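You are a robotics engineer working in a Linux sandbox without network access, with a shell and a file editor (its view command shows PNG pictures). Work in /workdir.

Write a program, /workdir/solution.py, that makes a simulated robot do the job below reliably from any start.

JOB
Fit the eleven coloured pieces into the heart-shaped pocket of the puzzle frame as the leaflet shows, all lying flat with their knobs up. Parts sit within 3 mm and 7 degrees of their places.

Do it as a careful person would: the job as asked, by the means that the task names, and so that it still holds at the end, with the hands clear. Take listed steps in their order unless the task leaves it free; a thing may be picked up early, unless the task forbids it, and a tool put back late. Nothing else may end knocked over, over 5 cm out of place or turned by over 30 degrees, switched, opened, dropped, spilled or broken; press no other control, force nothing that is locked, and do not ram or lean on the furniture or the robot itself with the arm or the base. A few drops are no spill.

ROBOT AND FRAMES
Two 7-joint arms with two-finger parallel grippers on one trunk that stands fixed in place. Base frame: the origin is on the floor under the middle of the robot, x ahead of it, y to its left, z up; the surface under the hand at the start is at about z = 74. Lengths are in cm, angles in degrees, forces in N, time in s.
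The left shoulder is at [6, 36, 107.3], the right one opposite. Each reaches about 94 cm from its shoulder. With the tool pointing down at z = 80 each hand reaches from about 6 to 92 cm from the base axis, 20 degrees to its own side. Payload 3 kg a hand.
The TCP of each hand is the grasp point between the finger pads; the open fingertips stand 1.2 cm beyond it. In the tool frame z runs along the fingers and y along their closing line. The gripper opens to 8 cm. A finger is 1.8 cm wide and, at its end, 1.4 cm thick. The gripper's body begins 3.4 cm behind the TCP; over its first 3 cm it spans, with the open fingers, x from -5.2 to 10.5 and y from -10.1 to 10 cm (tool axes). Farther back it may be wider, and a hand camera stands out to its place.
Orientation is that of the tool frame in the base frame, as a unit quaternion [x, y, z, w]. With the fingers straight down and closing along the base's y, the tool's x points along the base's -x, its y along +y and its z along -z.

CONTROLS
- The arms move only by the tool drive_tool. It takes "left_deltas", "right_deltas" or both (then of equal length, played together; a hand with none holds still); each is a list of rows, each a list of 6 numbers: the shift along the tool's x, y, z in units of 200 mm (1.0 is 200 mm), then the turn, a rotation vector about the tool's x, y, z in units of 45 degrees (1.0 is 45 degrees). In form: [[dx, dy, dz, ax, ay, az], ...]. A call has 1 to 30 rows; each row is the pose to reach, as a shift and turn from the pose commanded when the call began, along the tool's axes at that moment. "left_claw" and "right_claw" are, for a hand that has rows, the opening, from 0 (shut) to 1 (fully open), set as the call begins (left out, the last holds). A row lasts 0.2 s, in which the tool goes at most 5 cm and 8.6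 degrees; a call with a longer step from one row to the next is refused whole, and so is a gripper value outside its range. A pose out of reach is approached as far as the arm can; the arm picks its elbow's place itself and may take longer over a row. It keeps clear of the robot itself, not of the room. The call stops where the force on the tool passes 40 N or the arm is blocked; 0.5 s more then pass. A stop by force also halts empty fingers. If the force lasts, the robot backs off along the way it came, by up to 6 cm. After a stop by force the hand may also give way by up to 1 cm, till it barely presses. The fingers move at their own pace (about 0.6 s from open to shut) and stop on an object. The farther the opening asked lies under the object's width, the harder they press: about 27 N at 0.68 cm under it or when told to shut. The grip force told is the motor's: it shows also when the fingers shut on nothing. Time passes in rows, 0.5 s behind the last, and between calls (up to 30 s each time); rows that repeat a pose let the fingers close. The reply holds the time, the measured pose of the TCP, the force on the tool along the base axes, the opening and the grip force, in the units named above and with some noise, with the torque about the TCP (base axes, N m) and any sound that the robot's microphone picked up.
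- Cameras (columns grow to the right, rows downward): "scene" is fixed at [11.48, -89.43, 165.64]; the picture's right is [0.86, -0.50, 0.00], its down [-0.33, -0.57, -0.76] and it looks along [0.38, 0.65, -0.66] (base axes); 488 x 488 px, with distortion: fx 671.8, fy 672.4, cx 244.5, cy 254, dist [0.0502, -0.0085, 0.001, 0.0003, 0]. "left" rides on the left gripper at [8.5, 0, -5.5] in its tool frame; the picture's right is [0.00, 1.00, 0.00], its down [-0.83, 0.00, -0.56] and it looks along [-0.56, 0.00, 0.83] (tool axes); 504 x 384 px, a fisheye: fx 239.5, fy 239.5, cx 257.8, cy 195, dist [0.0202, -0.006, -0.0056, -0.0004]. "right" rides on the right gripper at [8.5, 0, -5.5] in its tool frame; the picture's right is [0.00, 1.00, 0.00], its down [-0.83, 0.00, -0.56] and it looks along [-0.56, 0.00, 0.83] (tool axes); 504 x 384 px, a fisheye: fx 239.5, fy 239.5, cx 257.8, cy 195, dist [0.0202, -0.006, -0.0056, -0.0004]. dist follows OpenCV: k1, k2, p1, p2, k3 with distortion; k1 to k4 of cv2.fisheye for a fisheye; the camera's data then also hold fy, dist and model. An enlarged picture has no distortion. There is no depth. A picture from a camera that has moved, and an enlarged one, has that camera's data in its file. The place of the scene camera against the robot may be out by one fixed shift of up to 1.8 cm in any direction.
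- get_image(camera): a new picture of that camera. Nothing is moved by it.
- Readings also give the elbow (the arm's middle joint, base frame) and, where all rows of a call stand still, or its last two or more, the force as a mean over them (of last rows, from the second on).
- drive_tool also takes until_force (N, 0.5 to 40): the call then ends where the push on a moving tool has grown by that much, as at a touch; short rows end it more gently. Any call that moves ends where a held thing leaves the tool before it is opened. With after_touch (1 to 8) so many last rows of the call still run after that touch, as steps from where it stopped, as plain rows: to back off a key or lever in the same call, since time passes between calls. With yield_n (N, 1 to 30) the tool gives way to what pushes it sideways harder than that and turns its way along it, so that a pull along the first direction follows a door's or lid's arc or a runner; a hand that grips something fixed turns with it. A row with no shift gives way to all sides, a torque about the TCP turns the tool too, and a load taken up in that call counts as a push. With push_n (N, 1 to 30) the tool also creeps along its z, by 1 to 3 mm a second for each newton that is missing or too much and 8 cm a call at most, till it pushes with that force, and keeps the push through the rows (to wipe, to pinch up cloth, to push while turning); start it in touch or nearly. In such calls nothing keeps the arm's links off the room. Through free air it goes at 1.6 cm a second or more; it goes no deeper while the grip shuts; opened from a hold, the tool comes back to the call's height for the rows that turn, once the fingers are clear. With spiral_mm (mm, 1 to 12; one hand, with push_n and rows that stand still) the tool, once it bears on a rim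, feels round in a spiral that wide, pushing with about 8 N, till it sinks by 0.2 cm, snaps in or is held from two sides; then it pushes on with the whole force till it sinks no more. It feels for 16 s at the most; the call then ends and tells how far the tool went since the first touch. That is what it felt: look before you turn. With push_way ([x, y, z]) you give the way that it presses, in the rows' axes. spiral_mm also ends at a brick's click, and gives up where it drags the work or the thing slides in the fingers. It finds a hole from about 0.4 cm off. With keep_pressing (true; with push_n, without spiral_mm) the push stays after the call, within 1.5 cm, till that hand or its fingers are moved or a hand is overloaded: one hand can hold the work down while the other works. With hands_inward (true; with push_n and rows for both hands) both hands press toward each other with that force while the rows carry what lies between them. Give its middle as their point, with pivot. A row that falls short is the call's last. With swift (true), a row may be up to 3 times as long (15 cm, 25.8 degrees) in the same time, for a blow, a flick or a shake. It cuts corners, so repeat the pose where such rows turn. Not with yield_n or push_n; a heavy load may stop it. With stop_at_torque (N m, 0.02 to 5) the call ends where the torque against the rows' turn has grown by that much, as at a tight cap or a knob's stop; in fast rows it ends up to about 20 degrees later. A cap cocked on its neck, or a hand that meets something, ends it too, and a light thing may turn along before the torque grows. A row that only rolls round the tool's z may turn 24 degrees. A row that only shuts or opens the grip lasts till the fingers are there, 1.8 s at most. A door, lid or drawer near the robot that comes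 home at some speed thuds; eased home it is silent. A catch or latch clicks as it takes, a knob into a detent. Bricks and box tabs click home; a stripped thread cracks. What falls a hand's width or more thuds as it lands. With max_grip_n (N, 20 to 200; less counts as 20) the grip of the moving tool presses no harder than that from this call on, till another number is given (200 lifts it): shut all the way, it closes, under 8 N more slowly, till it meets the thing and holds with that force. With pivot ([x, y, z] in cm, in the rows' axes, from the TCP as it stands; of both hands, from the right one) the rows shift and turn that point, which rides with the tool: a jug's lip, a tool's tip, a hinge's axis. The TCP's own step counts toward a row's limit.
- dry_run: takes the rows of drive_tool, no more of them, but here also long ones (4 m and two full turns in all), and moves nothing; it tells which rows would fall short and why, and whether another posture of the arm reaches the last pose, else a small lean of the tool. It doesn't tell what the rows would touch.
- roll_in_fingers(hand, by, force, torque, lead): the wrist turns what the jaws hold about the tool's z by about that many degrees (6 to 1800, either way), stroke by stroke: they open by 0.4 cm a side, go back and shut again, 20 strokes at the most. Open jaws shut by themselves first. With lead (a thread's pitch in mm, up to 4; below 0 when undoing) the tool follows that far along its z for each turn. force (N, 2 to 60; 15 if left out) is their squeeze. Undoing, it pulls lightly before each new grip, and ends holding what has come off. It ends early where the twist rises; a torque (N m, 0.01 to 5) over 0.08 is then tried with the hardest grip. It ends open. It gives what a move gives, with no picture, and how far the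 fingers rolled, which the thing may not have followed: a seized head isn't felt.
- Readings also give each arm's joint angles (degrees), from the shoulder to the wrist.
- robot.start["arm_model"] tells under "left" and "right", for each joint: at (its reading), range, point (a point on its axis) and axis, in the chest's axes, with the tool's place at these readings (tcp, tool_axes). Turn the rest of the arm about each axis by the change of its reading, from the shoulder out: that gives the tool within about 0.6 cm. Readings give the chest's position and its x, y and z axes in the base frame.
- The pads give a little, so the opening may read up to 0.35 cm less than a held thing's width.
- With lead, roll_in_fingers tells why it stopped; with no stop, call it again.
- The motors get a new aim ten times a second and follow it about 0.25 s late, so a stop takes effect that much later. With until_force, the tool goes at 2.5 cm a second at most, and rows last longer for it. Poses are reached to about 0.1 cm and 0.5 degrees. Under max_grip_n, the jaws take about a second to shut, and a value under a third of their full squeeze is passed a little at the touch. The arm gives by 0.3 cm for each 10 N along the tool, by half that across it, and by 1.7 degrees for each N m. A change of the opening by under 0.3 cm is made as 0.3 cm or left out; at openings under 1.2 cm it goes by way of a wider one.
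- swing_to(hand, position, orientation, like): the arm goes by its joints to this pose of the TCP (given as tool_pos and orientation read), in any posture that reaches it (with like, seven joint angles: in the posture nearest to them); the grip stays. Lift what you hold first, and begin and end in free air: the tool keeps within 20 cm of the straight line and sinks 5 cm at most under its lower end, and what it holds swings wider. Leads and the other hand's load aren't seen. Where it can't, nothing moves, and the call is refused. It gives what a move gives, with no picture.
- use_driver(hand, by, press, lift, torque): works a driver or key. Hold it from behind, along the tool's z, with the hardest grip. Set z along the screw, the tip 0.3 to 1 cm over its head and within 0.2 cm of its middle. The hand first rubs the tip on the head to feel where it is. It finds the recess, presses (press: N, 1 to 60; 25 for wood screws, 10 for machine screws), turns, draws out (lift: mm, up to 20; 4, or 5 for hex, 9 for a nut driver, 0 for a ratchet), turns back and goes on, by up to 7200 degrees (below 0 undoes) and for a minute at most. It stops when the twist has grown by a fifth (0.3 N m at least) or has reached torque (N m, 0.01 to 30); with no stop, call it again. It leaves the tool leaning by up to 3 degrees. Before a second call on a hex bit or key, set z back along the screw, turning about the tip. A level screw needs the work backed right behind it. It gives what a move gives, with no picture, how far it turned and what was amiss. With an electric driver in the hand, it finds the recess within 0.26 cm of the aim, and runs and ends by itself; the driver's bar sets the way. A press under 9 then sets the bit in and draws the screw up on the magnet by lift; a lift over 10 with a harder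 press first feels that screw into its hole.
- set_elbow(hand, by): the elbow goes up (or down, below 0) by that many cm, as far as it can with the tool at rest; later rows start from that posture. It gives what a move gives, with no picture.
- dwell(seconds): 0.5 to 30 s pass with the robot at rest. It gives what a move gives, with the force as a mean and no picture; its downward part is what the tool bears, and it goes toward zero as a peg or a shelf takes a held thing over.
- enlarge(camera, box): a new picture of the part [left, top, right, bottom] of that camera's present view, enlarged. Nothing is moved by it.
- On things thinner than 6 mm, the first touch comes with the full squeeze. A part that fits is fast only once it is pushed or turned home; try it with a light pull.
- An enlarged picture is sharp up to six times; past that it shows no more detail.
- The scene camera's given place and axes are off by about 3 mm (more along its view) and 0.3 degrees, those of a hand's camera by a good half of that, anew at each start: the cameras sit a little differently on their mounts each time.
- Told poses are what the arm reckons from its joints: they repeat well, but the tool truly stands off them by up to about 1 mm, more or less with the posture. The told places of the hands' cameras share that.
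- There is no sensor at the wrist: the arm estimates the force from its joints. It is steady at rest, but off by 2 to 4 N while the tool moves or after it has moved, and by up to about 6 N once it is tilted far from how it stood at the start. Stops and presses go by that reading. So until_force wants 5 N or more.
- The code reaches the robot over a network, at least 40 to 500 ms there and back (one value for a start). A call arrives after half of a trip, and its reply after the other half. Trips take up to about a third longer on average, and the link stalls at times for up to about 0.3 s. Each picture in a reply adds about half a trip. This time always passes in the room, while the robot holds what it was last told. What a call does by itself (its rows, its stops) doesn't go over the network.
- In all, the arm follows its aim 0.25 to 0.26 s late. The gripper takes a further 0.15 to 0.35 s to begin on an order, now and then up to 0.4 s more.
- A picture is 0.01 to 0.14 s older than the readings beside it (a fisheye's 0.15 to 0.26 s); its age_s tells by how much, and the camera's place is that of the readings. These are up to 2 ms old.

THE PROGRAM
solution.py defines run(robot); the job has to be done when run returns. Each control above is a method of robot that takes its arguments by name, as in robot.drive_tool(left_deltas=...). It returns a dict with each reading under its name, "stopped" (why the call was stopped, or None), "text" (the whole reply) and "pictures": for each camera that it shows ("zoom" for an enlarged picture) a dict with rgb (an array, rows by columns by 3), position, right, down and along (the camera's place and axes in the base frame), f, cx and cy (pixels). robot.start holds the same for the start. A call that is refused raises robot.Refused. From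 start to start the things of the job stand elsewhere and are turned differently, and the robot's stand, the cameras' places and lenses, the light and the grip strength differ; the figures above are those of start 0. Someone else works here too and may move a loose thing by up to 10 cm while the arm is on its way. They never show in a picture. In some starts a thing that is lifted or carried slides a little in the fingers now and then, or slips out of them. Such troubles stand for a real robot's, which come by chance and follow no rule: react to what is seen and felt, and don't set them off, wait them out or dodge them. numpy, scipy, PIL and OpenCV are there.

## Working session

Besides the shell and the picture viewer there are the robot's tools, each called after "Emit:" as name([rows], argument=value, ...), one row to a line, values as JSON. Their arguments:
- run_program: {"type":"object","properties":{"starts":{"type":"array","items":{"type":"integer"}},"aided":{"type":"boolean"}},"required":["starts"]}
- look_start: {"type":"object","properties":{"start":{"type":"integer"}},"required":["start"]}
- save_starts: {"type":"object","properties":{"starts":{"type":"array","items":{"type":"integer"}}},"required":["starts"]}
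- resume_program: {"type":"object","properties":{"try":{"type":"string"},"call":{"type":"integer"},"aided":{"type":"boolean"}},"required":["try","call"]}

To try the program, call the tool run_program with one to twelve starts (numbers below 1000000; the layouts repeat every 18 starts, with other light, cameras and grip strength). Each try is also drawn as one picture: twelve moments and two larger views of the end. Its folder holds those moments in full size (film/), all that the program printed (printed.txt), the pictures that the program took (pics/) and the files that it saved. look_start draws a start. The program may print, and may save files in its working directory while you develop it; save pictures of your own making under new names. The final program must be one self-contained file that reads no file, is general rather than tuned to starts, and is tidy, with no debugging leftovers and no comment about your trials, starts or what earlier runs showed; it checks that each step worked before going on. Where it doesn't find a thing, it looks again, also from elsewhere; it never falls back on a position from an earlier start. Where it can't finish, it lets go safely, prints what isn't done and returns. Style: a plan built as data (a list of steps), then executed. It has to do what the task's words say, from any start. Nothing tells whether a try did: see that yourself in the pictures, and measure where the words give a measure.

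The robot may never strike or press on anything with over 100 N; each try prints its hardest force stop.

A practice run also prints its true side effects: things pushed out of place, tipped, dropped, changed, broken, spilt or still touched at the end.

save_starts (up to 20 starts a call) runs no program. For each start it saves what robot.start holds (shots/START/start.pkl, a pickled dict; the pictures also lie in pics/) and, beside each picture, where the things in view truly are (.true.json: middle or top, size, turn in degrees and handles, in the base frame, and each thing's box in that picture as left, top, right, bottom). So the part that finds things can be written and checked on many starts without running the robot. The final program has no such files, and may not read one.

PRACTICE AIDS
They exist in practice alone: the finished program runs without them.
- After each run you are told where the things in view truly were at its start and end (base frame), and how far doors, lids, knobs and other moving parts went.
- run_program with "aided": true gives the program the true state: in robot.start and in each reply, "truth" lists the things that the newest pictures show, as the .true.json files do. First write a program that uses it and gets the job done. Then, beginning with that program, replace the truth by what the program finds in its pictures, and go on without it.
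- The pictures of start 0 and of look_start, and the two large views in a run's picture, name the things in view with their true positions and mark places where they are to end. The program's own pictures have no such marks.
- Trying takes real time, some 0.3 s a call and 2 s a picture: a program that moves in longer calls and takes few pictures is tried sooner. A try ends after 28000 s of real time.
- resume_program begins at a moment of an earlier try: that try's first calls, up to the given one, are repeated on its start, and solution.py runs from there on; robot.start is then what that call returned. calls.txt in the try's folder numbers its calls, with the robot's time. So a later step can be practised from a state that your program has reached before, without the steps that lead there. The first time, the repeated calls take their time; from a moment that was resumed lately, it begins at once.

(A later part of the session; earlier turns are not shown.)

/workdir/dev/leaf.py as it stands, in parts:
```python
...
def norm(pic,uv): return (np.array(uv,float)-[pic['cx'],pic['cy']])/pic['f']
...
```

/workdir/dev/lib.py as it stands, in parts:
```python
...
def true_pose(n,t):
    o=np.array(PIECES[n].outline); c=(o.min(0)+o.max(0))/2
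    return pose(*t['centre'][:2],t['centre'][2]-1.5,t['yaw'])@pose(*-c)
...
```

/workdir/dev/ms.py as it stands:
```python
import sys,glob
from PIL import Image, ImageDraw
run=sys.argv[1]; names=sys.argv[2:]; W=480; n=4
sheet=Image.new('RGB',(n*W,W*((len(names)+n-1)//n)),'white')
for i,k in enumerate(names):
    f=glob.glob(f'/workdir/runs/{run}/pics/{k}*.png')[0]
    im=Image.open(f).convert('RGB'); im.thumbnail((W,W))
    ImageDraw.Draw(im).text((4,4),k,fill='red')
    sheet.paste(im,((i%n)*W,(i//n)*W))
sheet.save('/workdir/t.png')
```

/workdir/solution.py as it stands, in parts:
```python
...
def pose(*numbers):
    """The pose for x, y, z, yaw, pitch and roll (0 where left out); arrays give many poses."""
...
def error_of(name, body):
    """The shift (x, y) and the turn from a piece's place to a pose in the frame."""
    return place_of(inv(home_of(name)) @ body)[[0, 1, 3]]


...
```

Emit:
run_program(starts=[124,125,126,127,128,129,130,131,132,133,134,135])

```text
start 124: the program ran to its end; ended at 506 s after 383 calls; force stops 0; side effects: none; picture: runs/036_start124/film.png
truly, at the start (base frame, cm): puzzle frame middle [63.9, -10.9, 74.9], turned -92.0 degrees; puzzle piece middle [92.4, 18.7, 75.5], turned 121.0 degrees; puzzle piece middle [80.0, -38.6, 75.5], turned -178.0 degrees; puzzle piece middle [56.1, 5.4, 75.5], turned 41.0 degrees; puzzle piece middle [70.0, -31.1, 75.5], turned -178.0 degrees; puzzle piece middle [78.1, -30.1, 75.5], turned -109.0 degrees; puzzle piece middle [59.7, -34.7, 75.5], turned -77.0 degrees; puzzle piece middle [47.6, -2.8, 75.5], turned 114.0 degrees; puzzle piece middle [41.5, -34.7, 75.5], turned 141.0 degrees; puzzle piece middle [57.0, 20.0, 75.5], turned -169.0 degrees; puzzle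 piece middle [77.9, 13.2, 75.5], turned -179.0 degrees; puzzle piece middle [64.8, 9.6, 75.5], turned -80.0 degrees
truly, at the end (base frame, cm): puzzle frame middle [63.9, -10.9, 74.9], turned -92.0 degrees; puzzle piece middle [69.5, -8.8, 76.6], turned -92.0 degrees; puzzle piece middle [69.0, -13.5, 76.6], turned -92.0 degrees; puzzle piece middle [69.9, -4.8, 76.6], turned -92.0 degrees; puzzle piece middle [68.4, -17.5, 76.6], turned -93.0 degrees; puzzle piece middle [65.5, -5.0, 76.6], turned -92.0 degrees; puzzle piece middle [65.1, -15.8, 76.6], turned -92.0 degrees; puzzle piece middle [65.7, -10.1, 76.6], turned -92.0 degrees; puzzle piece middle [62.2, -7.0, 76.6], turned -92.0 degrees; puzzle piece middle [61.2, -14.8, 76.6], turned -91.0 degrees; puzzle piece middle [62.2, -11.2, 76.6], turned -92.0 degrees; puzzle piece middle [58.6, -10.4, 76.6], turned -92.0 degrees
brown: 0.7 mm and 0.0 degrees off
blue: 0.4 mm and 0.2 degrees off
black: 1.1 mm and 0.7 degrees off
pink: 1.0 mm and 0.7 degrees off
orange: 0.3 mm and 0.3 degrees off
white: 0.4 mm and 0.1 degrees off
green: 0.9 mm and 0.0 degrees off
purple: 0.4 mm and 0.4 degrees off
teal: 1.0 mm and 0.6 degrees off
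yellow: 0.6 mm and 0.4 degrees off
red: 0.6 mm and 0.2 degrees off
All eleven pieces lie in their places.

start 125: the program ran to its end; ended at 541 s after 377 calls; force stops 0; side effects: none; picture: runs/036_start125/film.png
truly, at the start (base frame, cm): puzzle frame middle [64.4, -7.3, 74.9], turned -81.0 degrees; puzzle piece middle [52.3, 17.6, 75.5], turned 82.0 degrees; puzzle piece middle [44.0, -40.2, 75.5], turned -92.0 degrees; puzzle piece middle [43.5, -13.1, 75.5], turned -104.0 degrees; puzzle piece middle [63.8, -45.3, 75.5], turned -165.0 degrees; puzzle piece middle [77.5, -31.8, 75.5], turned -22.0 degrees; puzzle piece middle [60.5, -27.5, 75.5], turned -2.0 degrees; puzzle piece middle [54.8, 26.3, 75.5], turned -92.0 degrees; puzzle piece middle [52.9, -29.3, 75.5], turned -100.0 degrees; puzzle piece middle [57.9, 9.2, 75.5], turned 172.0 degrees; puzzle piece middle [74.6, 14.6, 75.5], turned 59.0 degrees; puzzle piece middle [74.2, 32.3, 75.5], turned 132.0 degrees
truly, at the end (base frame, cm): puzzle frame middle [64.4, -7.3, 74.9], turned -81.0 degrees; puzzle piece middle [69.5, -4.2, 76.6], turned -81.0 degrees; puzzle piece middle [70.0, -8.8, 76.6], turned -81.0 degrees; puzzle piece middle [69.0, -0.2, 76.6], turned -80.0 degrees; puzzle piece middle [70.2, -12.9, 76.6], turned -81.0 degrees; puzzle piece middle [64.7, -1.2, 76.6], turned -81.0 degrees; puzzle piece middle [66.8, -12.0, 76.6], turned -81.0 degrees; puzzle piece middle [65.9, -6.2, 76.6], turned -81.0 degrees; puzzle piece middle [62.0, -3.9, 76.6], turned -81.0 degrees; puzzle piece middle [62.8, -11.9, 76.6], turned -81.0 degrees; puzzle piece middle [62.9, -8.0, 76.6], turned -81.0 degrees; puzzle piece middle [59.1, -7.9, 76.6], turned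 -81.0 degrees
brown: 0.8 mm and 0.0 degrees off
blue: 0.6 mm and 0.3 degrees off
black: 1.6 mm and 0.1 degrees off
pink: 1.6 mm and 0.1 degrees off
orange: 1.3 mm and 0.1 degrees off
white: 1.0 mm and 0.2 degrees off
green: 0.7 mm and 0.4 degrees off
purple: 0.7 mm and 0.3 degrees off
teal: 1.1 mm and 0.8 degrees off
yellow: 0.9 mm and 0.3 degrees off
red: 0.6 mm and 0.1 degrees off
All eleven pieces lie in their places.

start 126: the program ran to its end; ended at 498 s after 384 calls; force stops 0; side effects: none; picture: runs/036_start126/film.png
truly, at the start (base frame, cm): puzzle frame middle [64.6, 5.7, 74.9], turned -95.0 degrees; puzzle piece middle [83.7, 21.2, 75.5], turned -160.0 degrees; puzzle piece middle [62.2, -15.5, 75.5], turned -19.0 degrees; puzzle piece middle [44.7, 11.5, 75.5], turned -172.0 degrees; puzzle piece middle [75.2, -14.9, 75.5], turned -150.0 degrees; puzzle piece middle [45.1, -16.7, 75.5], turned 58.0 degrees; puzzle piece middle [77.4, -25.2, 75.5], turned -84.0 degrees; puzzle piece middle [40.1, 27.8, 75.5], turned 147.0 degrees; puzzle piece middle [56.2, -31.3, 75.5], turned 75.0 degrees; puzzle piece middle [39.4, 19.3, 75.5], turned -161.0 degrees; puzzle piece middle [54.6, 38.2, 75.5], turned -162.0 degrees; puzzle piece middle [58.8, 26.7, 75.5], turned -81.0 degrees
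truly, at the end (base frame, cm): puzzle frame middle [64.6, 5.7, 74.9], turned -95.0 degrees; puzzle piece middle [70.2, 7.4, 76.6], turned -95.0 degrees; puzzle piece middle [69.4, 2.8, 76.6], turned -95.0 degrees; puzzle piece middle [70.8, 11.4, 76.6], turned -95.0 degrees; puzzle piece middle [68.7, -1.2, 76.6], turned -96.0 degrees; puzzle piece middle [66.4, 11.5, 76.6], turned -95.0 degrees; puzzle piece middle [65.5, 0.7, 76.6], turned -95.0 degrees; puzzle piece middle [66.3, 6.3, 76.6], turned -95.0 degrees; puzzle piece middle [63.1, 9.7, 76.6], turned -95.0 degrees; puzzle piece middle [61.7, 1.8, 76.6], turned -95.0 degrees; puzzle piece middle [62.9, 5.4, 76.6], turned -94.0 degrees; puzzle piece middle [59.3, 6.4, 76.6], turned -95.0 degrees
brown: 0.7 mm and 0.0 degrees off
blue: 0.6 mm and 0.1 degrees off
black: 1.0 mm and 0.7 degrees off
pink: 1.5 mm and 0.2 degrees off
orange: 0.5 mm and 0.7 degrees off
white: 1.1 mm and 0.2 degrees off
green: 1.8 mm and 0.4 degrees off
purple: 0.8 mm and 1.0 degrees off
teal: 0.9 mm and 0.6 degrees off
yellow: 1.5 mm and 0.2 degrees off
red: 0.3 mm and 0.3 degrees off
All eleven pieces lie in their places.

start 127: the program ran to its end; ended at 704 s after 476 calls; force stops 0; side effects: none; picture: runs/036_start127/film.png
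truly, at the start (base frame, cm): puzzle frame middle [66.7, -0.3, 74.9], turned -91.0 degrees; puzzle piece middle [62.8, 30.3, 75.5], turned 155.0 degrees; puzzle piece middle [76.0, -22.7, 75.5], turned -117.0 degrees; puzzle piece middle [51.0, 1.3, 75.5], turned 152.0 degrees; puzzle piece middle [69.7, -36.5, 75.5], turned 14.0 degrees; puzzle piece middle [57.9, -39.7, 75.5], turned 96.0 degrees; puzzle piece middle [62.5, -23.7, 75.5], turned -47.0 degrees; puzzle piece middle [66.5, 20.1, 75.5], turned -158.0 degrees; puzzle piece middle [48.4, -23.5, 75.5], turned 133.0 degrees; puzzle piece middle [75.2, 34.3, 75.5], turned 90.0 degrees; puzzle piece middle [39.4, 27.9, 75.5], turned 14.0 degrees; puzzle piece middle [75.5, 19.3, 75.5], turned -40.0 degrees; leaflet middle [93.5, 0.7, 87.3], turned -89.0 degrees
truly, at the end (base frame, cm): puzzle frame middle [66.7, -0.3, 74.9], turned -91.0 degrees; puzzle piece middle [72.3, 1.9, 76.6], turned -90.0 degrees; puzzle piece middle [71.8, -2.8, 76.6], turned -90.0 degrees; puzzle piece middle [72.5, 5.9, 76.6], turned -90.0 degrees; puzzle piece middle [71.3, -6.8, 76.6], turned -91.0 degrees; puzzle piece middle [68.1, 5.7, 76.6], turned -91.0 degrees; puzzle piece middle [68.0, -5.2, 76.6], turned -90.0 degrees; puzzle piece middle [68.4, 0.5, 76.6], turned -91.0 degrees; puzzle piece middle [65.0, 3.5, 76.6], turned -91.0 degrees; puzzle piece middle [64.1, -4.3, 76.6], turned -90.0 degrees; puzzle piece middle [65.1, -0.7, 76.6], turned -91.0 degrees; puzzle piece middle [61.4, 0.0, 76.6], turned -91.0 degrees
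fit blue: the right hand stopped short: stopped in row 5 (right hand): the held thing left the tool; the commanded pose is now the measured one
fit pink: the left hand stopped short: stopped in row 6 (left hand): the held thing left the tool; the commanded pose is now the measured one
fit orange: the orange piece isn't where it was
fit red: the left hand stopped short: stopped in row 10 (left hand): the held thing left the tool; the commanded pose is now the measured one
brown: 0.5 mm and 0.0 degrees off
blue: 0.6 mm and 0.1 degrees off
black: 1.2 mm and 0.1 degrees off
pink: 1.3 mm and 0.7 degrees off
orange: 0.8 mm and 0.1 degrees off
white: 0.7 mm and 0.1 degrees off
green: 2.3 mm and 0.3 degrees off
purple: 1.6 mm and 0.7 degrees off
teal: 1.1 mm and 0.7 degrees off
yellow: 1.3 mm and 0.2 degrees off
red: 0.5 mm and 0.1 degrees off
All eleven pieces lie in their places.

start 128: the program ran to its end; ended at 485 s after 365 calls; force stops 0; side effects: none; picture: runs/036_start128/film.png
truly, at the start (base frame, cm): puzzle frame middle [72.9, -2.6, 74.9], turned -73.0 degrees; puzzle piece middle [70.3, 35.0, 75.5], turned -50.0 degrees; puzzle piece middle [73.9, -27.7, 75.5], turned -95.0 degrees; puzzle piece middle [58.0, 42.0, 75.5], turned 74.0 degrees; puzzle piece middle [45.5, -26.5, 75.5], turned 68.0 degrees; puzzle piece middle [78.7, -20.5, 75.5], turned -74.0 degrees; puzzle piece middle [76.3, -41.8, 75.5], turned 65.0 degrees; puzzle piece middle [68.1, 18.6, 75.5], turned -1.0 degrees; puzzle piece middle [53.7, -9.3, 75.5], turned -94.0 degrees; puzzle piece middle [47.3, 32.5, 75.5], turned -33.0 degrees; puzzle piece middle [72.6, 25.6, 75.5], turned 145.0 degrees; puzzle piece middle [86.4, 31.3, 75.5], turned 74.0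 degrees
truly, at the end (base frame, cm): puzzle frame middle [72.9, -2.6, 74.9], turned -73.0 degrees; puzzle piece middle [77.5, 1.2, 76.6], turned -73.0 degrees; puzzle piece middle [78.6, -3.5, 76.6], turned -73.0 degrees; puzzle piece middle [76.7, 5.1, 76.6], turned -73.0 degrees; puzzle piece middle [79.4, -7.5, 76.6], turned -74.0 degrees; puzzle piece middle [72.5, 3.4, 76.6], turned -73.0 degrees; puzzle piece middle [75.7, -7.0, 76.6], turned -73.0 degrees; puzzle piece middle [74.4, -1.4, 76.6], turned -74.0 degrees; puzzle piece middle [70.1, 0.5, 76.6], turned -73.0 degrees; puzzle piece middle [71.7, -7.2, 76.6], turned -73.0 degrees; puzzle piece middle [71.5, -3.4, 76.6], turned -73.0 degrees; puzzle piece middle [67.7, -3.9, 76.6], turned -73.0 degrees
brown: 0.7 mm and 0.1 degrees off
blue: 0.5 mm and 0.0 degrees off
black: 1.5 mm and 0.1 degrees off
pink: 1.1 mm and 0.1 degrees off
orange: 0.5 mm and 0.2 degrees off
white: 0.2 mm and 0.5 degrees off
green: 0.6 mm and 0.3 degrees off
purple: 0.6 mm and 0.5 degrees off
teal: 0.7 mm and 0.8 degrees off
yellow: 1.3 mm and 0.2 degrees off
red: 1.0 mm and 0.1 degrees off
All eleven pieces lie in their places.

start 129: the program ran to its end; ended at 663 s after 431 calls; force stops 0; side effects: none; picture: runs/036_start129/film.png
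truly, at the start (base frame, cm): puzzle frame middle [65.6, 5.1, 74.9], turned -94.0 degrees; puzzle piece middle [72.6, 25.9, 75.5], turned -143.0 degrees; puzzle piece middle [59.3, -23.1, 75.5], turned 145.0 degrees; puzzle piece middle [44.5, 5.5, 75.5], turned 118.0 degrees; puzzle piece middle [48.7, -12.1, 75.5], turned -58.0 degrees; puzzle piece middle [85.1, -23.9, 75.5], turned -50.0 degrees; puzzle piece middle [45.6, -32.0, 75.5], turned 150.0 degrees; puzzle piece middle [86.3, 34.8, 75.5], turned 62.0 degrees; puzzle piece middle [74.0, -25.5, 75.5], turned 16.0 degrees; puzzle piece middle [48.1, 23.3, 75.5], turned 31.0 degrees; puzzle piece middle [61.8, 31.0, 75.5], turned -162.0 degrees; puzzle piece middle [75.1, 37.6, 75.5], turned -6.0 degrees; leaflet middle [94.7, 4.1, 87.3], turned -93.0 degrees
truly, at the end (base frame, cm): puzzle frame middle [65.6, 5.1, 74.9], turned -94.0 degrees; puzzle piece middle [71.2, 6.9, 76.6], turned -94.0 degrees; puzzle piece middle [70.6, 2.4, 76.6], turned -94.0 degrees; puzzle piece middle [71.8, 10.8, 76.6], turned -94.0 degrees; puzzle piece middle [69.9, -1.6, 76.6], turned -94.0 degrees; puzzle piece middle [67.4, 10.9, 76.6], turned -94.0 degrees; puzzle piece middle [66.7, 0.1, 76.6], turned -93.0 degrees; puzzle piece middle [67.3, 5.8, 76.6], turned -94.0 degrees; puzzle piece middle [64.1, 9.0, 76.6], turned -94.0 degrees; puzzle piece middle [62.8, 1.2, 76.6], turned -95.0 degrees; puzzle piece middle [64.0, 4.8, 76.6], turned -95.0 degrees; puzzle piece middle [60.3, 5.7, 76.6], turned -94.0 degrees
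fit pink: the left hand stopped short: stopped in row 5 (left hand): the held thing left the tool; the commanded pose is now the measured one
fit red: the left hand stopped short: stopped in row 6 (left hand): the held thing left the tool; the commanded pose is now the measured one
brown: 0.9 mm and 0.1 degrees off
blue: 0.5 mm and 0.0 degrees off
black: 1.1 mm and 0.3 degrees off
pink: 0.8 mm and 0.2 degrees off
orange: 0.8 mm and 0.2 degrees off
white: 1.2 mm and 0.2 degrees off
green: 1.1 mm and 0.9 degrees off
purple: 0.8 mm and 0.3 degrees off
teal: 0.6 mm and 1.1 degrees off
yellow: 0.8 mm and 0.5 degrees off
red: 0.6 mm and 0.7 degrees off
All eleven pieces lie in their places.

start 130: the program ran to its end; ended at 454 s after 353 calls; force stops 0; side effects: none; picture: runs/036_start130/film.png
truly, at the start (base frame, cm): puzzle frame middle [69.5, -8.7, 74.9], turned -73.0 degrees; puzzle piece middle [73.7, 11.5, 75.5], turned 0.0 degrees; puzzle piece middle [75.5, -36.0, 75.5], turned 146.0 degrees; puzzle piece middle [61.7, 10.9, 75.5], turned 172.0 degrees; puzzle piece middle [63.0, -39.4, 75.5], turned -37.0 degrees; puzzle piece middle [48.6, -33.8, 75.5], turned 142.0 degrees; puzzle piece middle [47.2, -24.0, 75.5], turned 175.0 degrees; puzzle piece middle [50.1, 6.6, 75.5], turned -31.0 degrees; puzzle piece middle [60.4, -26.0, 75.5], turned 93.0 degrees; puzzle piece middle [51.7, 24.5, 75.5], turned -84.0 degrees; puzzle piece middle [80.4, 29.9, 75.5], turned 30.0 degrees; puzzle piece middle [47.4, 16.4, 75.5], turned -42.0 degrees
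truly, at the end (base frame, cm): puzzle frame middle [69.5, -8.7, 74.9], turned -73.0 degrees; puzzle piece middle [74.2, -5.0, 76.6], turned -73.0 degrees; puzzle piece middle [75.2, -9.6, 76.6], turned -73.0 degrees; puzzle piece middle [73.2, -1.1, 76.6], turned -72.0 degrees; puzzle piece middle [75.9, -13.6, 76.6], turned -75.0 degrees; puzzle piece middle [69.1, -2.6, 76.6], turned -73.0 degrees; puzzle piece middle [72.2, -13.0, 76.6], turned -73.0 degrees; puzzle piece middle [70.9, -7.4, 76.6], turned -73.0 degrees; puzzle piece middle [66.7, -5.5, 76.6], turned -73.0 degrees; puzzle piece middle [68.3, -13.4, 76.6], turned -73.0 degrees; puzzle piece middle [68.2, -9.5, 76.6], turned -73.0 degrees; puzzle piece middle [64.4, -10.0, 76.6], turned -74.0 degrees
brown: 0.5 mm and 0.3 degrees off
blue: 0.7 mm and 0.0 degrees off
black: 1.1 mm and 0.3 degrees off
pink: 0.9 mm and 0.2 degrees off
orange: 0.5 mm and 0.1 degrees off
white: 0.8 mm and 0.4 degrees off
green: 1.0 mm and 0.0 degrees off
purple: 0.9 mm and 1.0 degrees off
teal: 1.1 mm and 1.4 degrees off
yellow: 0.2 mm and 0.1 degrees off
red: 0.8 mm and 0.3 degrees off
All eleven pieces lie in their places.

start 131: the program ran to its end; ended at 589 s after 386 calls; force stops 0; side effects: none; picture: runs/036_start131/film.png
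truly, at the start (base frame, cm): puzzle frame middle [69.4, -8.6, 74.9], turned -91.0 degrees; puzzle piece middle [86.0, 17.5, 75.5], turned 61.0 degrees; puzzle piece middle [74.7, -50.7, 75.5], turned -123.0 degrees; puzzle piece middle [66.8, 31.5, 75.5], turned 83.0 degrees; puzzle piece middle [75.9, -38.5, 75.5], turned 120.0 degrees; puzzle piece middle [84.6, -31.0, 75.5], turned 11.0 degrees; puzzle piece middle [56.5, -31.1, 75.5], turned 40.0 degrees; puzzle piece middle [72.6, 12.3, 75.5], turned -134.0 degrees; puzzle piece middle [61.0, -41.4, 75.5], turned -61.0 degrees; puzzle piece middle [84.8, 4.1, 75.5], turned 176.0 degrees; puzzle piece middle [70.2, 23.1, 75.5], turned 88.0 degrees; puzzle piece middle [51.0, 7.4, 75.5], turned -113.0 degrees
truly, at the end (base frame, cm): puzzle frame middle [69.4, -8.6, 74.9], turned -91.0 degrees; puzzle piece middle [74.8, -6.5, 76.6], turned -91.0 degrees; puzzle piece middle [74.5, -11.1, 76.6], turned -91.0 degrees; puzzle piece middle [75.2, -2.6, 76.6], turned -91.0 degrees; puzzle piece middle [74.0, -15.1, 76.6], turned -92.0 degrees; puzzle piece middle [70.8, -2.7, 76.6], turned -91.0 degrees; puzzle piece middle [70.7, -13.6, 76.6], turned -91.0 degrees; puzzle piece middle [71.0, -7.9, 76.6], turned -91.0 degrees; puzzle piece middle [67.7, -4.8, 76.6], turned -91.0 degrees; puzzle piece middle [66.9, -12.7, 76.6], turned -91.0 degrees; puzzle piece middle [67.8, -9.1, 76.6], turned -91.0 degrees; puzzle piece middle [64.2, -8.3, 76.6], turned -91.0 degrees
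brown: 0.4 mm and 0.2 degrees off
blue: 0.6 mm and 0.3 degrees off
black: 0.9 mm and 0.1 degrees off
pink: 0.6 mm and 0.0 degrees off
orange: 0.7 mm and 0.5 degrees off
white: 1.3 mm and 0.2 degrees off
green: 1.0 mm and 0.4 degrees off
purple: 0.7 mm and 0.6 degrees off
teal: 0.6 mm and 0.0 degrees off
yellow: 1.0 mm and 0.3 degrees off
red: 0.8 mm and 0.3 degrees off
All eleven pieces lie in their places.

start 132: the program ran to its end; ended at 758 s after 447 calls; force stops 0; side effects: none; picture: runs/036_start132/film.png
truly, at the start (base frame, cm): puzzle frame middle [75.6, -10.1, 74.9], turned -90.0 degrees; puzzle piece middle [90.3, 12.0, 75.5], turned -40.0 degrees; puzzle piece middle [75.3, -40.9, 75.5], turned -103.0 degrees; puzzle piece middle [76.7, 18.3, 75.5], turned 78.0 degrees; puzzle piece middle [76.0, -30.0, 75.5], turned -158.0 degrees; puzzle piece middle [84.9, -37.0, 75.5], turned -139.0 degrees; puzzle piece middle [64.5, -28.3, 75.5], turned -80.0 degrees; puzzle piece middle [63.0, 9.6, 75.5], turned 163.0 degrees; puzzle piece middle [66.1, -41.1, 75.5], turned -20.0 degrees; puzzle piece middle [63.6, 24.3, 75.5], turned -59.0 degrees; puzzle piece middle [85.6, 21.4, 75.5], turned -128.0 degrees; puzzle piece middle [75.1, 31.1, 75.5], turned 89.0 degrees
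truly, at the end (base frame, cm): puzzle frame middle [75.6, -10.1, 74.9], turned -90.0 degrees; puzzle piece middle [81.1, -7.8, 76.6], turned -90.0 degrees; puzzle piece middle [80.8, -12.6, 76.6], turned -90.0 degrees; puzzle piece middle [81.4, -3.9, 76.6], turned -90.0 degrees; puzzle piece middle [80.4, -16.6, 76.6], turned -90.0 degrees; puzzle piece middle [76.9, -4.2, 76.6], turned -90.0 degrees; puzzle piece middle [77.1, -15.1, 76.6], turned -90.0 degrees; puzzle piece middle [77.3, -9.3, 76.6], turned -90.0 degrees; puzzle piece middle [73.8, -6.3, 76.6], turned -90.0 degrees; puzzle piece middle [73.2, -14.2, 76.6], turned -90.0 degrees; puzzle piece middle [74.0, -10.6, 76.6], turned -90.0 degrees; puzzle piece middle [70.3, -9.9, 76.6], turned -90.0 degrees
brown: 0.3 mm and 0.1 degrees off
blue: 0.7 mm and 0.1 degrees off
black: 1.2 mm and 0.0 degrees off
pink: 0.5 mm and 0.0 degrees off
orange: 0.9 mm and 0.1 degrees off
white: 0.7 mm and 0.2 degrees off
green: 0.7 mm and 0.2 degrees off
purple: 0.5 mm and 0.4 degrees off
teal: 0.2 mm and 0.4 degrees off
yellow: 1.1 mm and 0.1 degrees off
red: 0.8 mm and 0.2 degrees off
All eleven pieces lie in their places.

start 133: the program ran to its end; ended at 622 s after 392 calls; force stops 0; side effects: none; picture: runs/036_start133/film.png
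truly, at the start (base frame, cm): puzzle frame middle [71.4, 4.2, 74.9], turned -97.0 degrees; puzzle piece middle [74.8, 25.8, 75.5], turned 169.0 degrees; puzzle piece middle [70.9, -22.8, 75.5], turned 168.0 degrees; puzzle piece middle [43.4, 20.5, 75.5], turned 102.0 degrees; puzzle piece middle [75.6, -34.9, 75.5], turned 47.0 degrees; puzzle piece middle [53.8, -28.2, 75.5], turned 16.0 degrees; puzzle piece middle [59.8, -18.0, 75.5], turned -36.0 degrees; puzzle piece middle [94.3, 27.9, 75.5], turned -11.0 degrees; puzzle piece middle [51.5, 0.7, 75.5], turned 154.0 degrees; puzzle piece middle [81.8, 43.8, 75.5], turned 93.0 degrees; puzzle piece middle [55.9, 41.5, 75.5], turned -119.0 degrees; puzzle piece middle [59.7, 29.1, 75.5], turned -75.0 degrees; leaflet middle [96.4, -1.6, 87.3], turned -87.0 degrees
truly, at the end (base frame, cm): puzzle frame middle [71.4, 4.2, 74.9], turned -97.0 degrees; puzzle piece middle [77.1, 5.8, 76.6], turned -97.0 degrees; puzzle piece middle [76.2, 1.2, 76.6], turned -96.0 degrees; puzzle piece middle [77.9, 9.7, 76.6], turned -96.0 degrees; puzzle piece middle [75.3, -2.8, 76.6], turned -98.0 degrees; puzzle piece middle [73.3, 10.0, 76.6], turned -97.0 degrees; puzzle piece middle [72.2, -0.8, 76.6], turned -96.0 degrees; puzzle piece middle [73.2, 4.8, 76.6], turned -97.0 degrees; puzzle piece middle [70.0, 8.2, 76.6], turned -97.0 degrees; puzzle piece middle [68.4, 0.5, 76.6], turned -97.0 degrees; puzzle piece middle [69.8, 4.0, 76.6], turned -96.0 degrees; puzzle piece middle [66.1, 5.1, 76.6], turned -97.0 degrees
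brown: 0.5 mm and 0.0 degrees off
blue: 0.8 mm and 0.0 degrees off
black: 0.5 mm and 0.3 degrees off
pink: 1.1 mm and 0.3 degrees off
orange: 1.4 mm and 0.1 degrees off
white: 0.4 mm and 0.2 degrees off
green: 1.3 mm and 0.1 degrees off
purple: 0.8 mm and 0.9 degrees off
teal: 0.4 mm and 1.0 degrees off
yellow: 1.3 mm and 1.0 degrees off
red: 0.3 mm and 0.2 degrees off
All eleven pieces lie in their places.

start 134: the program ran to its end; ended at 494 s after 369 calls; force stops 0; side effects: none; picture: runs/036_start134/film.png
truly, at the start (base frame, cm): puzzle frame middle [69.7, 2.0, 74.9], turned -104.0 degrees; puzzle piece middle [73.4, 24.8, 75.5], turned 169.0 degrees; puzzle piece middle [60.8, -21.1, 75.5], turned -97.0 degrees; puzzle piece middle [51.5, 21.3, 75.5], turned -35.0 degrees; puzzle piece middle [77.5, -16.4, 75.5], turned 25.0 degrees; puzzle piece middle [56.5, -28.9, 75.5], turned -50.0 degrees; puzzle piece middle [78.3, -25.8, 75.5], turned 52.0 degrees; puzzle piece middle [65.7, 37.3, 75.5], turned 42.0 degrees; puzzle piece middle [43.8, -26.8, 75.5], turned -47.0 degrees; puzzle piece middle [55.4, 39.1, 75.5], turned 57.0 degrees; puzzle piece middle [84.5, 38.4, 75.5], turned 8.0 degrees; puzzle piece middle [89.3, 24.2, 75.5], turned 144.0 degrees; leaflet middle [97.2, -2.4, 87.3], turned -91.0 degrees
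truly, at the end (base frame, cm): puzzle frame middle [69.7, 2.0, 74.9], turned -104.0 degrees; puzzle piece middle [75.4, 2.9, 76.6], turned -104.0 degrees; puzzle piece middle [74.1, -1.7, 76.6], turned -104.0 degrees; puzzle piece middle [76.7, 6.7, 76.6], turned -104.0 degrees; puzzle piece middle [72.7, -5.4, 76.6], turned -105.0 degrees; puzzle piece middle [72.3, 7.4, 76.6], turned -104.0 degrees; puzzle piece middle [69.8, -3.1, 76.6], turned -104.0 degrees; puzzle piece middle [71.5, 2.3, 76.6], turned -104.0 degrees; puzzle piece middle [68.8, 6.0, 76.6], turned -104.0 degrees; puzzle piece middle [66.2, -1.4, 76.6], turned -104.0 degrees; puzzle piece middle [67.9, 1.9, 76.6], turned -104.0 degrees; puzzle piece middle [64.5, 3.6, 76.6], turned -104.0 degrees
brown: 0.8 mm and 0.1 degrees off
blue: 1.2 mm and 0.4 degrees off
black: 1.1 mm and 0.1 degrees off
pink: 0.5 mm and 0.1 degrees off
orange: 1.1 mm and 0.7 degrees off
white: 0.7 mm and 0.4 degrees off
green: 0.5 mm and 0.3 degrees off
purple: 0.6 mm and 0.1 degrees off
teal: 0.5 mm and 0.8 degrees off
yellow: 1.1 mm and 0.1 degrees off
red: 0.8 mm and 0.1 degrees off
All eleven pieces lie in their places.

start 135: the program ran to its end; ended at 548 s after 373 calls; force stops 0; side effects: none; picture: runs/036_start135/film.png
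truly, at the start (base frame, cm): puzzle frame middle [62.3, -0.2, 74.9], turned 88.0 degrees; puzzle piece middle [84.1, 26.8, 75.5], turned -162.0 degrees; puzzle piece middle [79.6, -30.6, 75.5], turned -1.0 degrees; puzzle piece middle [59.9, 37.4, 75.5], turned 9.0 degrees; puzzle piece middle [66.7, -38.6, 75.5], turned -89.0 degrees; puzzle piece middle [78.8, -22.4, 75.5], turned -101.0 degrees; puzzle piece middle [42.9, -12.8, 75.5], turned 170.0 degrees; puzzle piece middle [42.6, 25.4, 75.5], turned 101.0 degrees; puzzle piece middle [57.5, -22.6, 75.5], turned -45.0 degrees; puzzle piece middle [79.6, 8.5, 75.5], turned 155.0 degrees; puzzle piece middle [58.7, 24.8, 75.5], turned 59.0 degrees; puzzle piece middle [71.6, 33.2, 75.5], turned 33.0 degrees; leaflet middle [96.3, -3.9, 87.3], turned -90.0 degrees
truly, at the end (base frame, cm): puzzle frame middle [62.3, -0.2, 74.9], turned 88.0 degrees; puzzle piece middle [56.9, -2.2, 76.6], turned 89.0 degrees; puzzle piece middle [57.3, 2.3, 76.6], turned 88.0 degrees; puzzle piece middle [56.5, -6.4, 76.6], turned 89.0 degrees; puzzle piece middle [57.8, 6.3, 76.6], turned 88.0 degrees; puzzle piece middle [60.8, -6.2, 76.6], turned 88.0 degrees; puzzle piece middle [61.1, 4.7, 76.6], turned 90.0 degrees; puzzle piece middle [60.7, -1.0, 76.6], turned 88.0 degrees; puzzle piece middle [64.1, -4.1, 76.6], turned 88.0 degrees; puzzle piece middle [65.0, 3.8, 76.6], turned 89.0 degrees; puzzle piece middle [64.0, 0.1, 76.6], turned 89.0 degrees; puzzle piece middle [67.6, -0.6, 76.6], turned 88.0 degrees
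brown: 0.7 mm and 0.1 degrees off
blue: 0.7 mm and 0.0 degrees off
black: 0.6 mm and 0.1 degrees off
pink: 1.2 mm and 0.3 degrees off
orange: 0.5 mm and 0.2 degrees off
white: 1.2 mm and 0.2 degrees off
green: 1.3 mm and 1.3 degrees off
purple: 0.7 mm and 0.9 degrees off
teal: 0.7 mm and 0.3 degrees off
yellow: 0.8 mm and 0.2 degrees off
red: 1.6 mm and 0.5 degrees off
All eleven pieces lie in their places.
```

```bash
cd /workdir && cp solution.py dev/good_036.py && cd dev && cat > truecheck.py <<'EOF'
from lib import *
order='red yellow teal purple orange green white blue pink black brown'.split()
D={
124:"63.9 -10.9 -92 69.5 -8.8 -92 69.0 -13.5 -92 69.9 -4.8 -92 68.4 -17.5 -93 65.5 -5.0 -92 65.1 -15.8 -92 65.7 -10.1 -92 62.2 -7.0 -92 61.2 -14.8 -91 62.2 -11.2 -92 58.6 -10.4 -92",
125:"64.4 -7.3 -81 69.5 -4.2 -81 70.0 -8.8 -81 69.0 -0.2 -80 70.2 -12.9 -81 64.7 -1.2 -81 66.8 -12.0 -81 65.9 -6.2 -81 62.0 -3.9 -81 62.8 -11.9 -81 62.9 -8.0 -81 59.1 -7.9 -81",
126:"64.6 5.7 -95 70.2 7.4 -95 69.4 2.8 -95 70.8 11.4 -95 68.7 -1.2 -96 66.4 11.5 -95 65.5 0.7 -95 66.3 6.3 -95 63.1 9.7 -95 61.7 1.8 -95 62.9 5.4 -94 59.3 6.4 -95",
127:"66.7 -0.3 -91 72.3 1.9 -90 71.8 -2.8 -90 72.5 5.9 -90 71.3 -6.8 -91 68.1 5.7 -91 68.0 -5.2 -90 68.4 0.5 -91 65.0 3.5 -91 64.1 -4.3 -90 65.1 -0.7 -91 61.4 0.0 -91",
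128:"72.9 -2.6 -73 77.5 1.2 -73 78.6 -3.5 -73 76.7 5.1 -73 79.4 -7.5 -74 72.5 3.4 -73 75.7 -7.0 -73 74.4 -1.4 -74 70.1 0.5 -73 71.7 -7.2 -73 71.5 -3.4 -73 67.7 -3.9 -73",
129:"65.6 5.1 -94 71.2 6.9 -94 70.6 2.4 -94 71.8 10.8 -94 69.9 -1.6 -94 67.4 10.9 -94 66.7 0.1 -93 67.3 5.8 -94 64.1 9.0 -94 62.8 1.2 -95 64.0 4.8 -95 60.3 5.7 -94",
130:"69.5 -8.7 -73 74.2 -5.0 -73 75.2 -9.6 -73 73.2 -1.1 -72 75.9 -13.6 -75 69.1 -2.6 -73 72.2 -13.0 -73 70.9 -7.4 -73 66.7 -5.5 -73 68.3 -13.4 -73 68.2 -9.5 -73 64.4 -10.0 -74",
131:"69.4 -8.6 -91 74.8 -6.5 -91 74.5 -11.1 -91 75.2 -2.6 -91 74.0 -15.1 -92 70.8 -2.7 -91 70.7 -13.6 -91 71.0 -7.9 -91 67.7 -4.8 -91 66.9 -12.7 -91 67.8 -9.1 -91 64.2 -8.3 -91",
132:"75.6 -10.1 -90 81.1 -7.8 -90 80.8 -12.6 -90 81.4 -3.9 -90 80.4 -16.6 -90 76.9 -4.2 -90 77.1 -15.1 -90 77.3 -9.3 -90 73.8 -6.3 -90 73.2 -14.2 -90 74.0 -10.6 -90 70.3 -9.9 -90",
133:"71.4 4.2 -97 77.1 5.8 -97 76.2 1.2 -96 77.9 9.7 -96 75.3 -2.8 -98 73.3 10.0 -97 72.2 -0.8 -96 73.2 4.8 -97 70.0 8.2 -97 68.4 0.5 -97 69.8 4.0 -96 66.1 5.1 -97",
134:"69.7 2.0 -104 75.4 2.9 -104 74.1 -1.7 -104 76.7 6.7 -104 72.7 -5.4 -105 72.3 7.4 -104 69.8 -3.1 -104 71.5 2.3 -104 68.8 6.0 -104 66.2 -1.4 -104 67.9 1.9 -104 64.5 3.6 -104",
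135:"62.3 -0.2 88 56.9 -2.2 89 57.3 2.3 88 56.5 -6.4 89 57.8 6.3 88 60.8 -6.2 88 61.1 4.7 90 60.7 -1.0 88 64.1 -4.1 88 65.0 3.8 89 64.0 0.1 89 67.6 -0.6 88"}
for s,t in D.items():
    a=np.array(t.split(),float).reshape(-1,3); fr=pose(*a[0,:2],74,a[0,2]); E=[]
    for n,r in zip(order,a[1:]):
        e=error_of(n,inv(fr)@true_pose(n,dict(centre=[r[0],r[1],76.6],yaw=r[2]))); E.append((10*norm(e[:2]),abs(e[2])))
    E=np.array(E); print(s,'max %.1f mm (%s), %.0f deg'%(E[:,0].max(),order[E[:,0].argmax()],E[:,1].max()))
EOF
python3 truecheck.py; ls ../runs/036_start127/film; python3 ms.py 036_start127 $(ls ../runs/036_start127/pics | grep zoom.png | tail -2 | cut -c1-3)
```

```text
124 max 2.2 mm (pink), 1 deg
125 max 1.9 mm (pink), 1 deg
126 max 1.9 mm (yellow), 1 deg
127 max 1.6 mm (pink), 1 deg
128 max 1.7 mm (purple), 1 deg
129 max 1.2 mm (teal), 1 deg
130 max 1.9 mm (purple), 2 deg
131 max 1.6 mm (teal), 1 deg
132 max 1.2 mm (orange), 0 deg
133 max 2.1 mm (orange), 1 deg
134 max 2.1 mm (black), 1 deg
135 max 2.4 mm (teal), 2 deg
00_0s.png
01_26s.png
02_69s.png
03_91s.png
04_114s.png
05_176s.png
06_222s.png
07_311s.png
08_385s.png
09_476s.png
10_658s.png
11_704s.png
```

View /workdir/runs/036_start127/film.png

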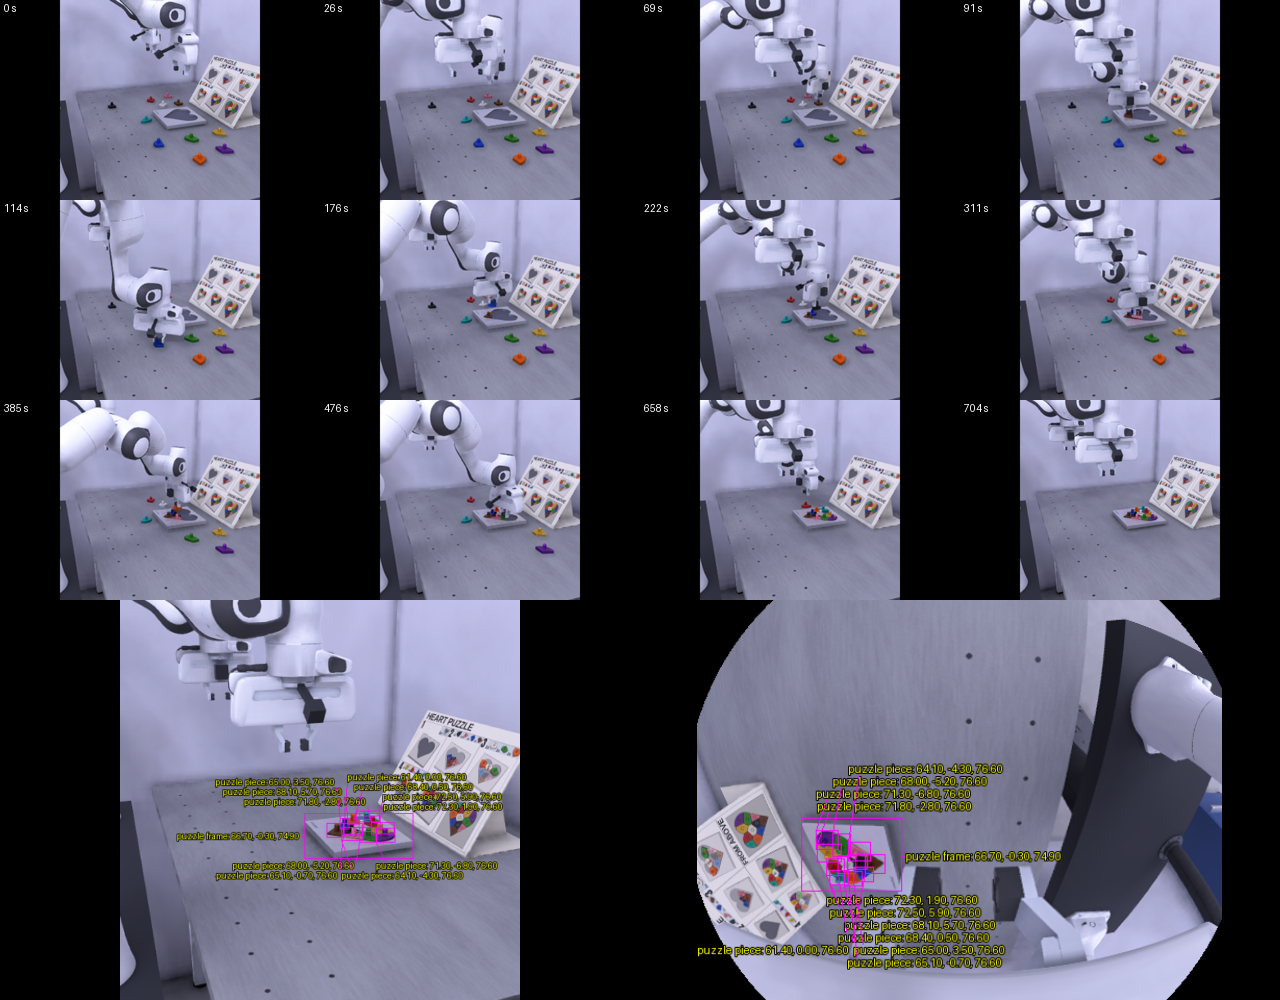

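View /workdir/t.png

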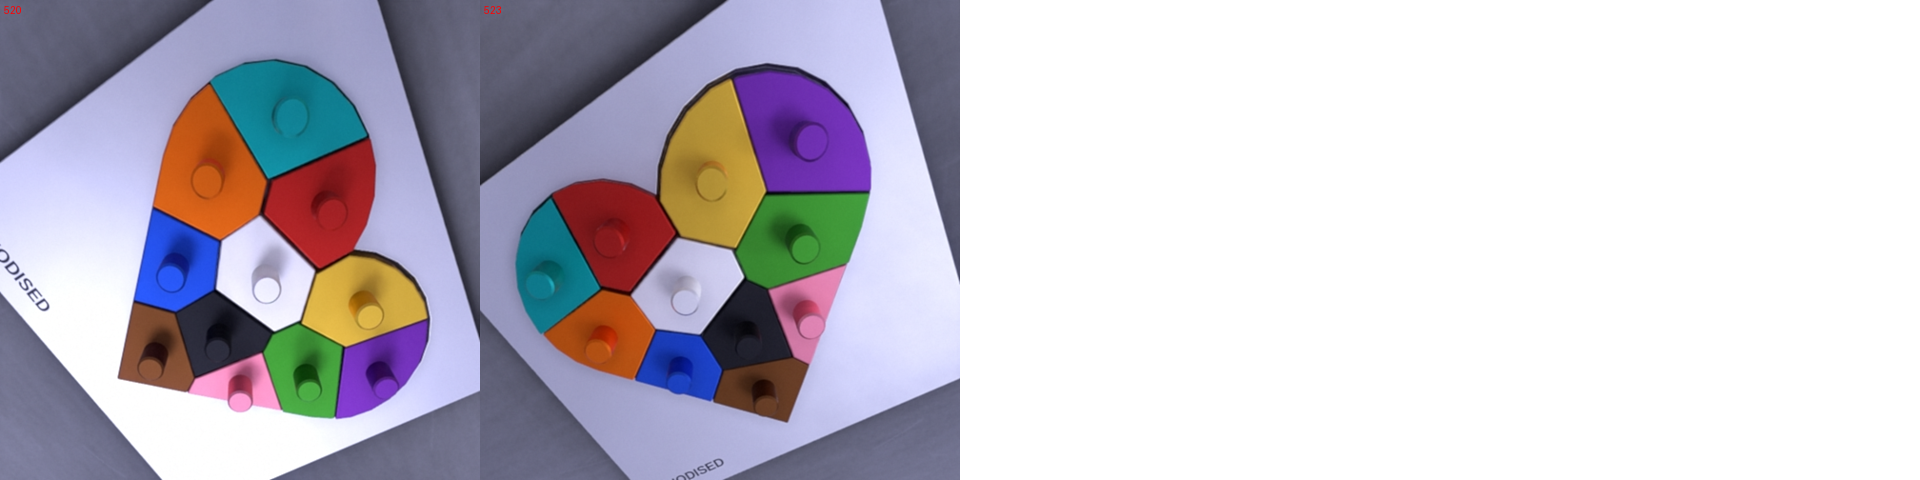

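```bash
cd /workdir && md5sum solution.py runs/036_start124/solution.py runs/036_start135/solution.py && grep -n "^import\|^from" solution.py && grep -n "print(" solution.py && grep -c "left the tool" runs/036_*/printed.txt | grep -v ":0"
```

```text
6a17d9641879ce64d59bf33f53fbf5f5  solution.py
6a17d9641879ce64d59bf33f53fbf5f5  runs/036_start124/solution.py
6a17d9641879ce64d59bf33f53fbf5f5  runs/036_start135/solution.py
10:from collections import namedtuple
11:from contextlib import suppress
12:from itertools import product
14:import cv2
15:import numpy as np
16:from numpy.linalg import inv, norm
17:from scipy.ndimage import gaussian_filter1d, map_coordinates
18:from scipy.spatial.transform import Rotation
1666:            print(f"{name}: {10 * norm(error[:2]):.1f} mm and {abs(error[2]):.1f} degrees off")
1683:                print(" ".join([step, *arguments]) + f": {mishap}")
1693:            print("Not done:", "; ".join(" ".join(left) for left in PLAN[index:]))
1695:    print("All eleven pieces lie in their places.")
runs/036_start127/printed.txt:3
runs/036_start129/printed.txt:2
```

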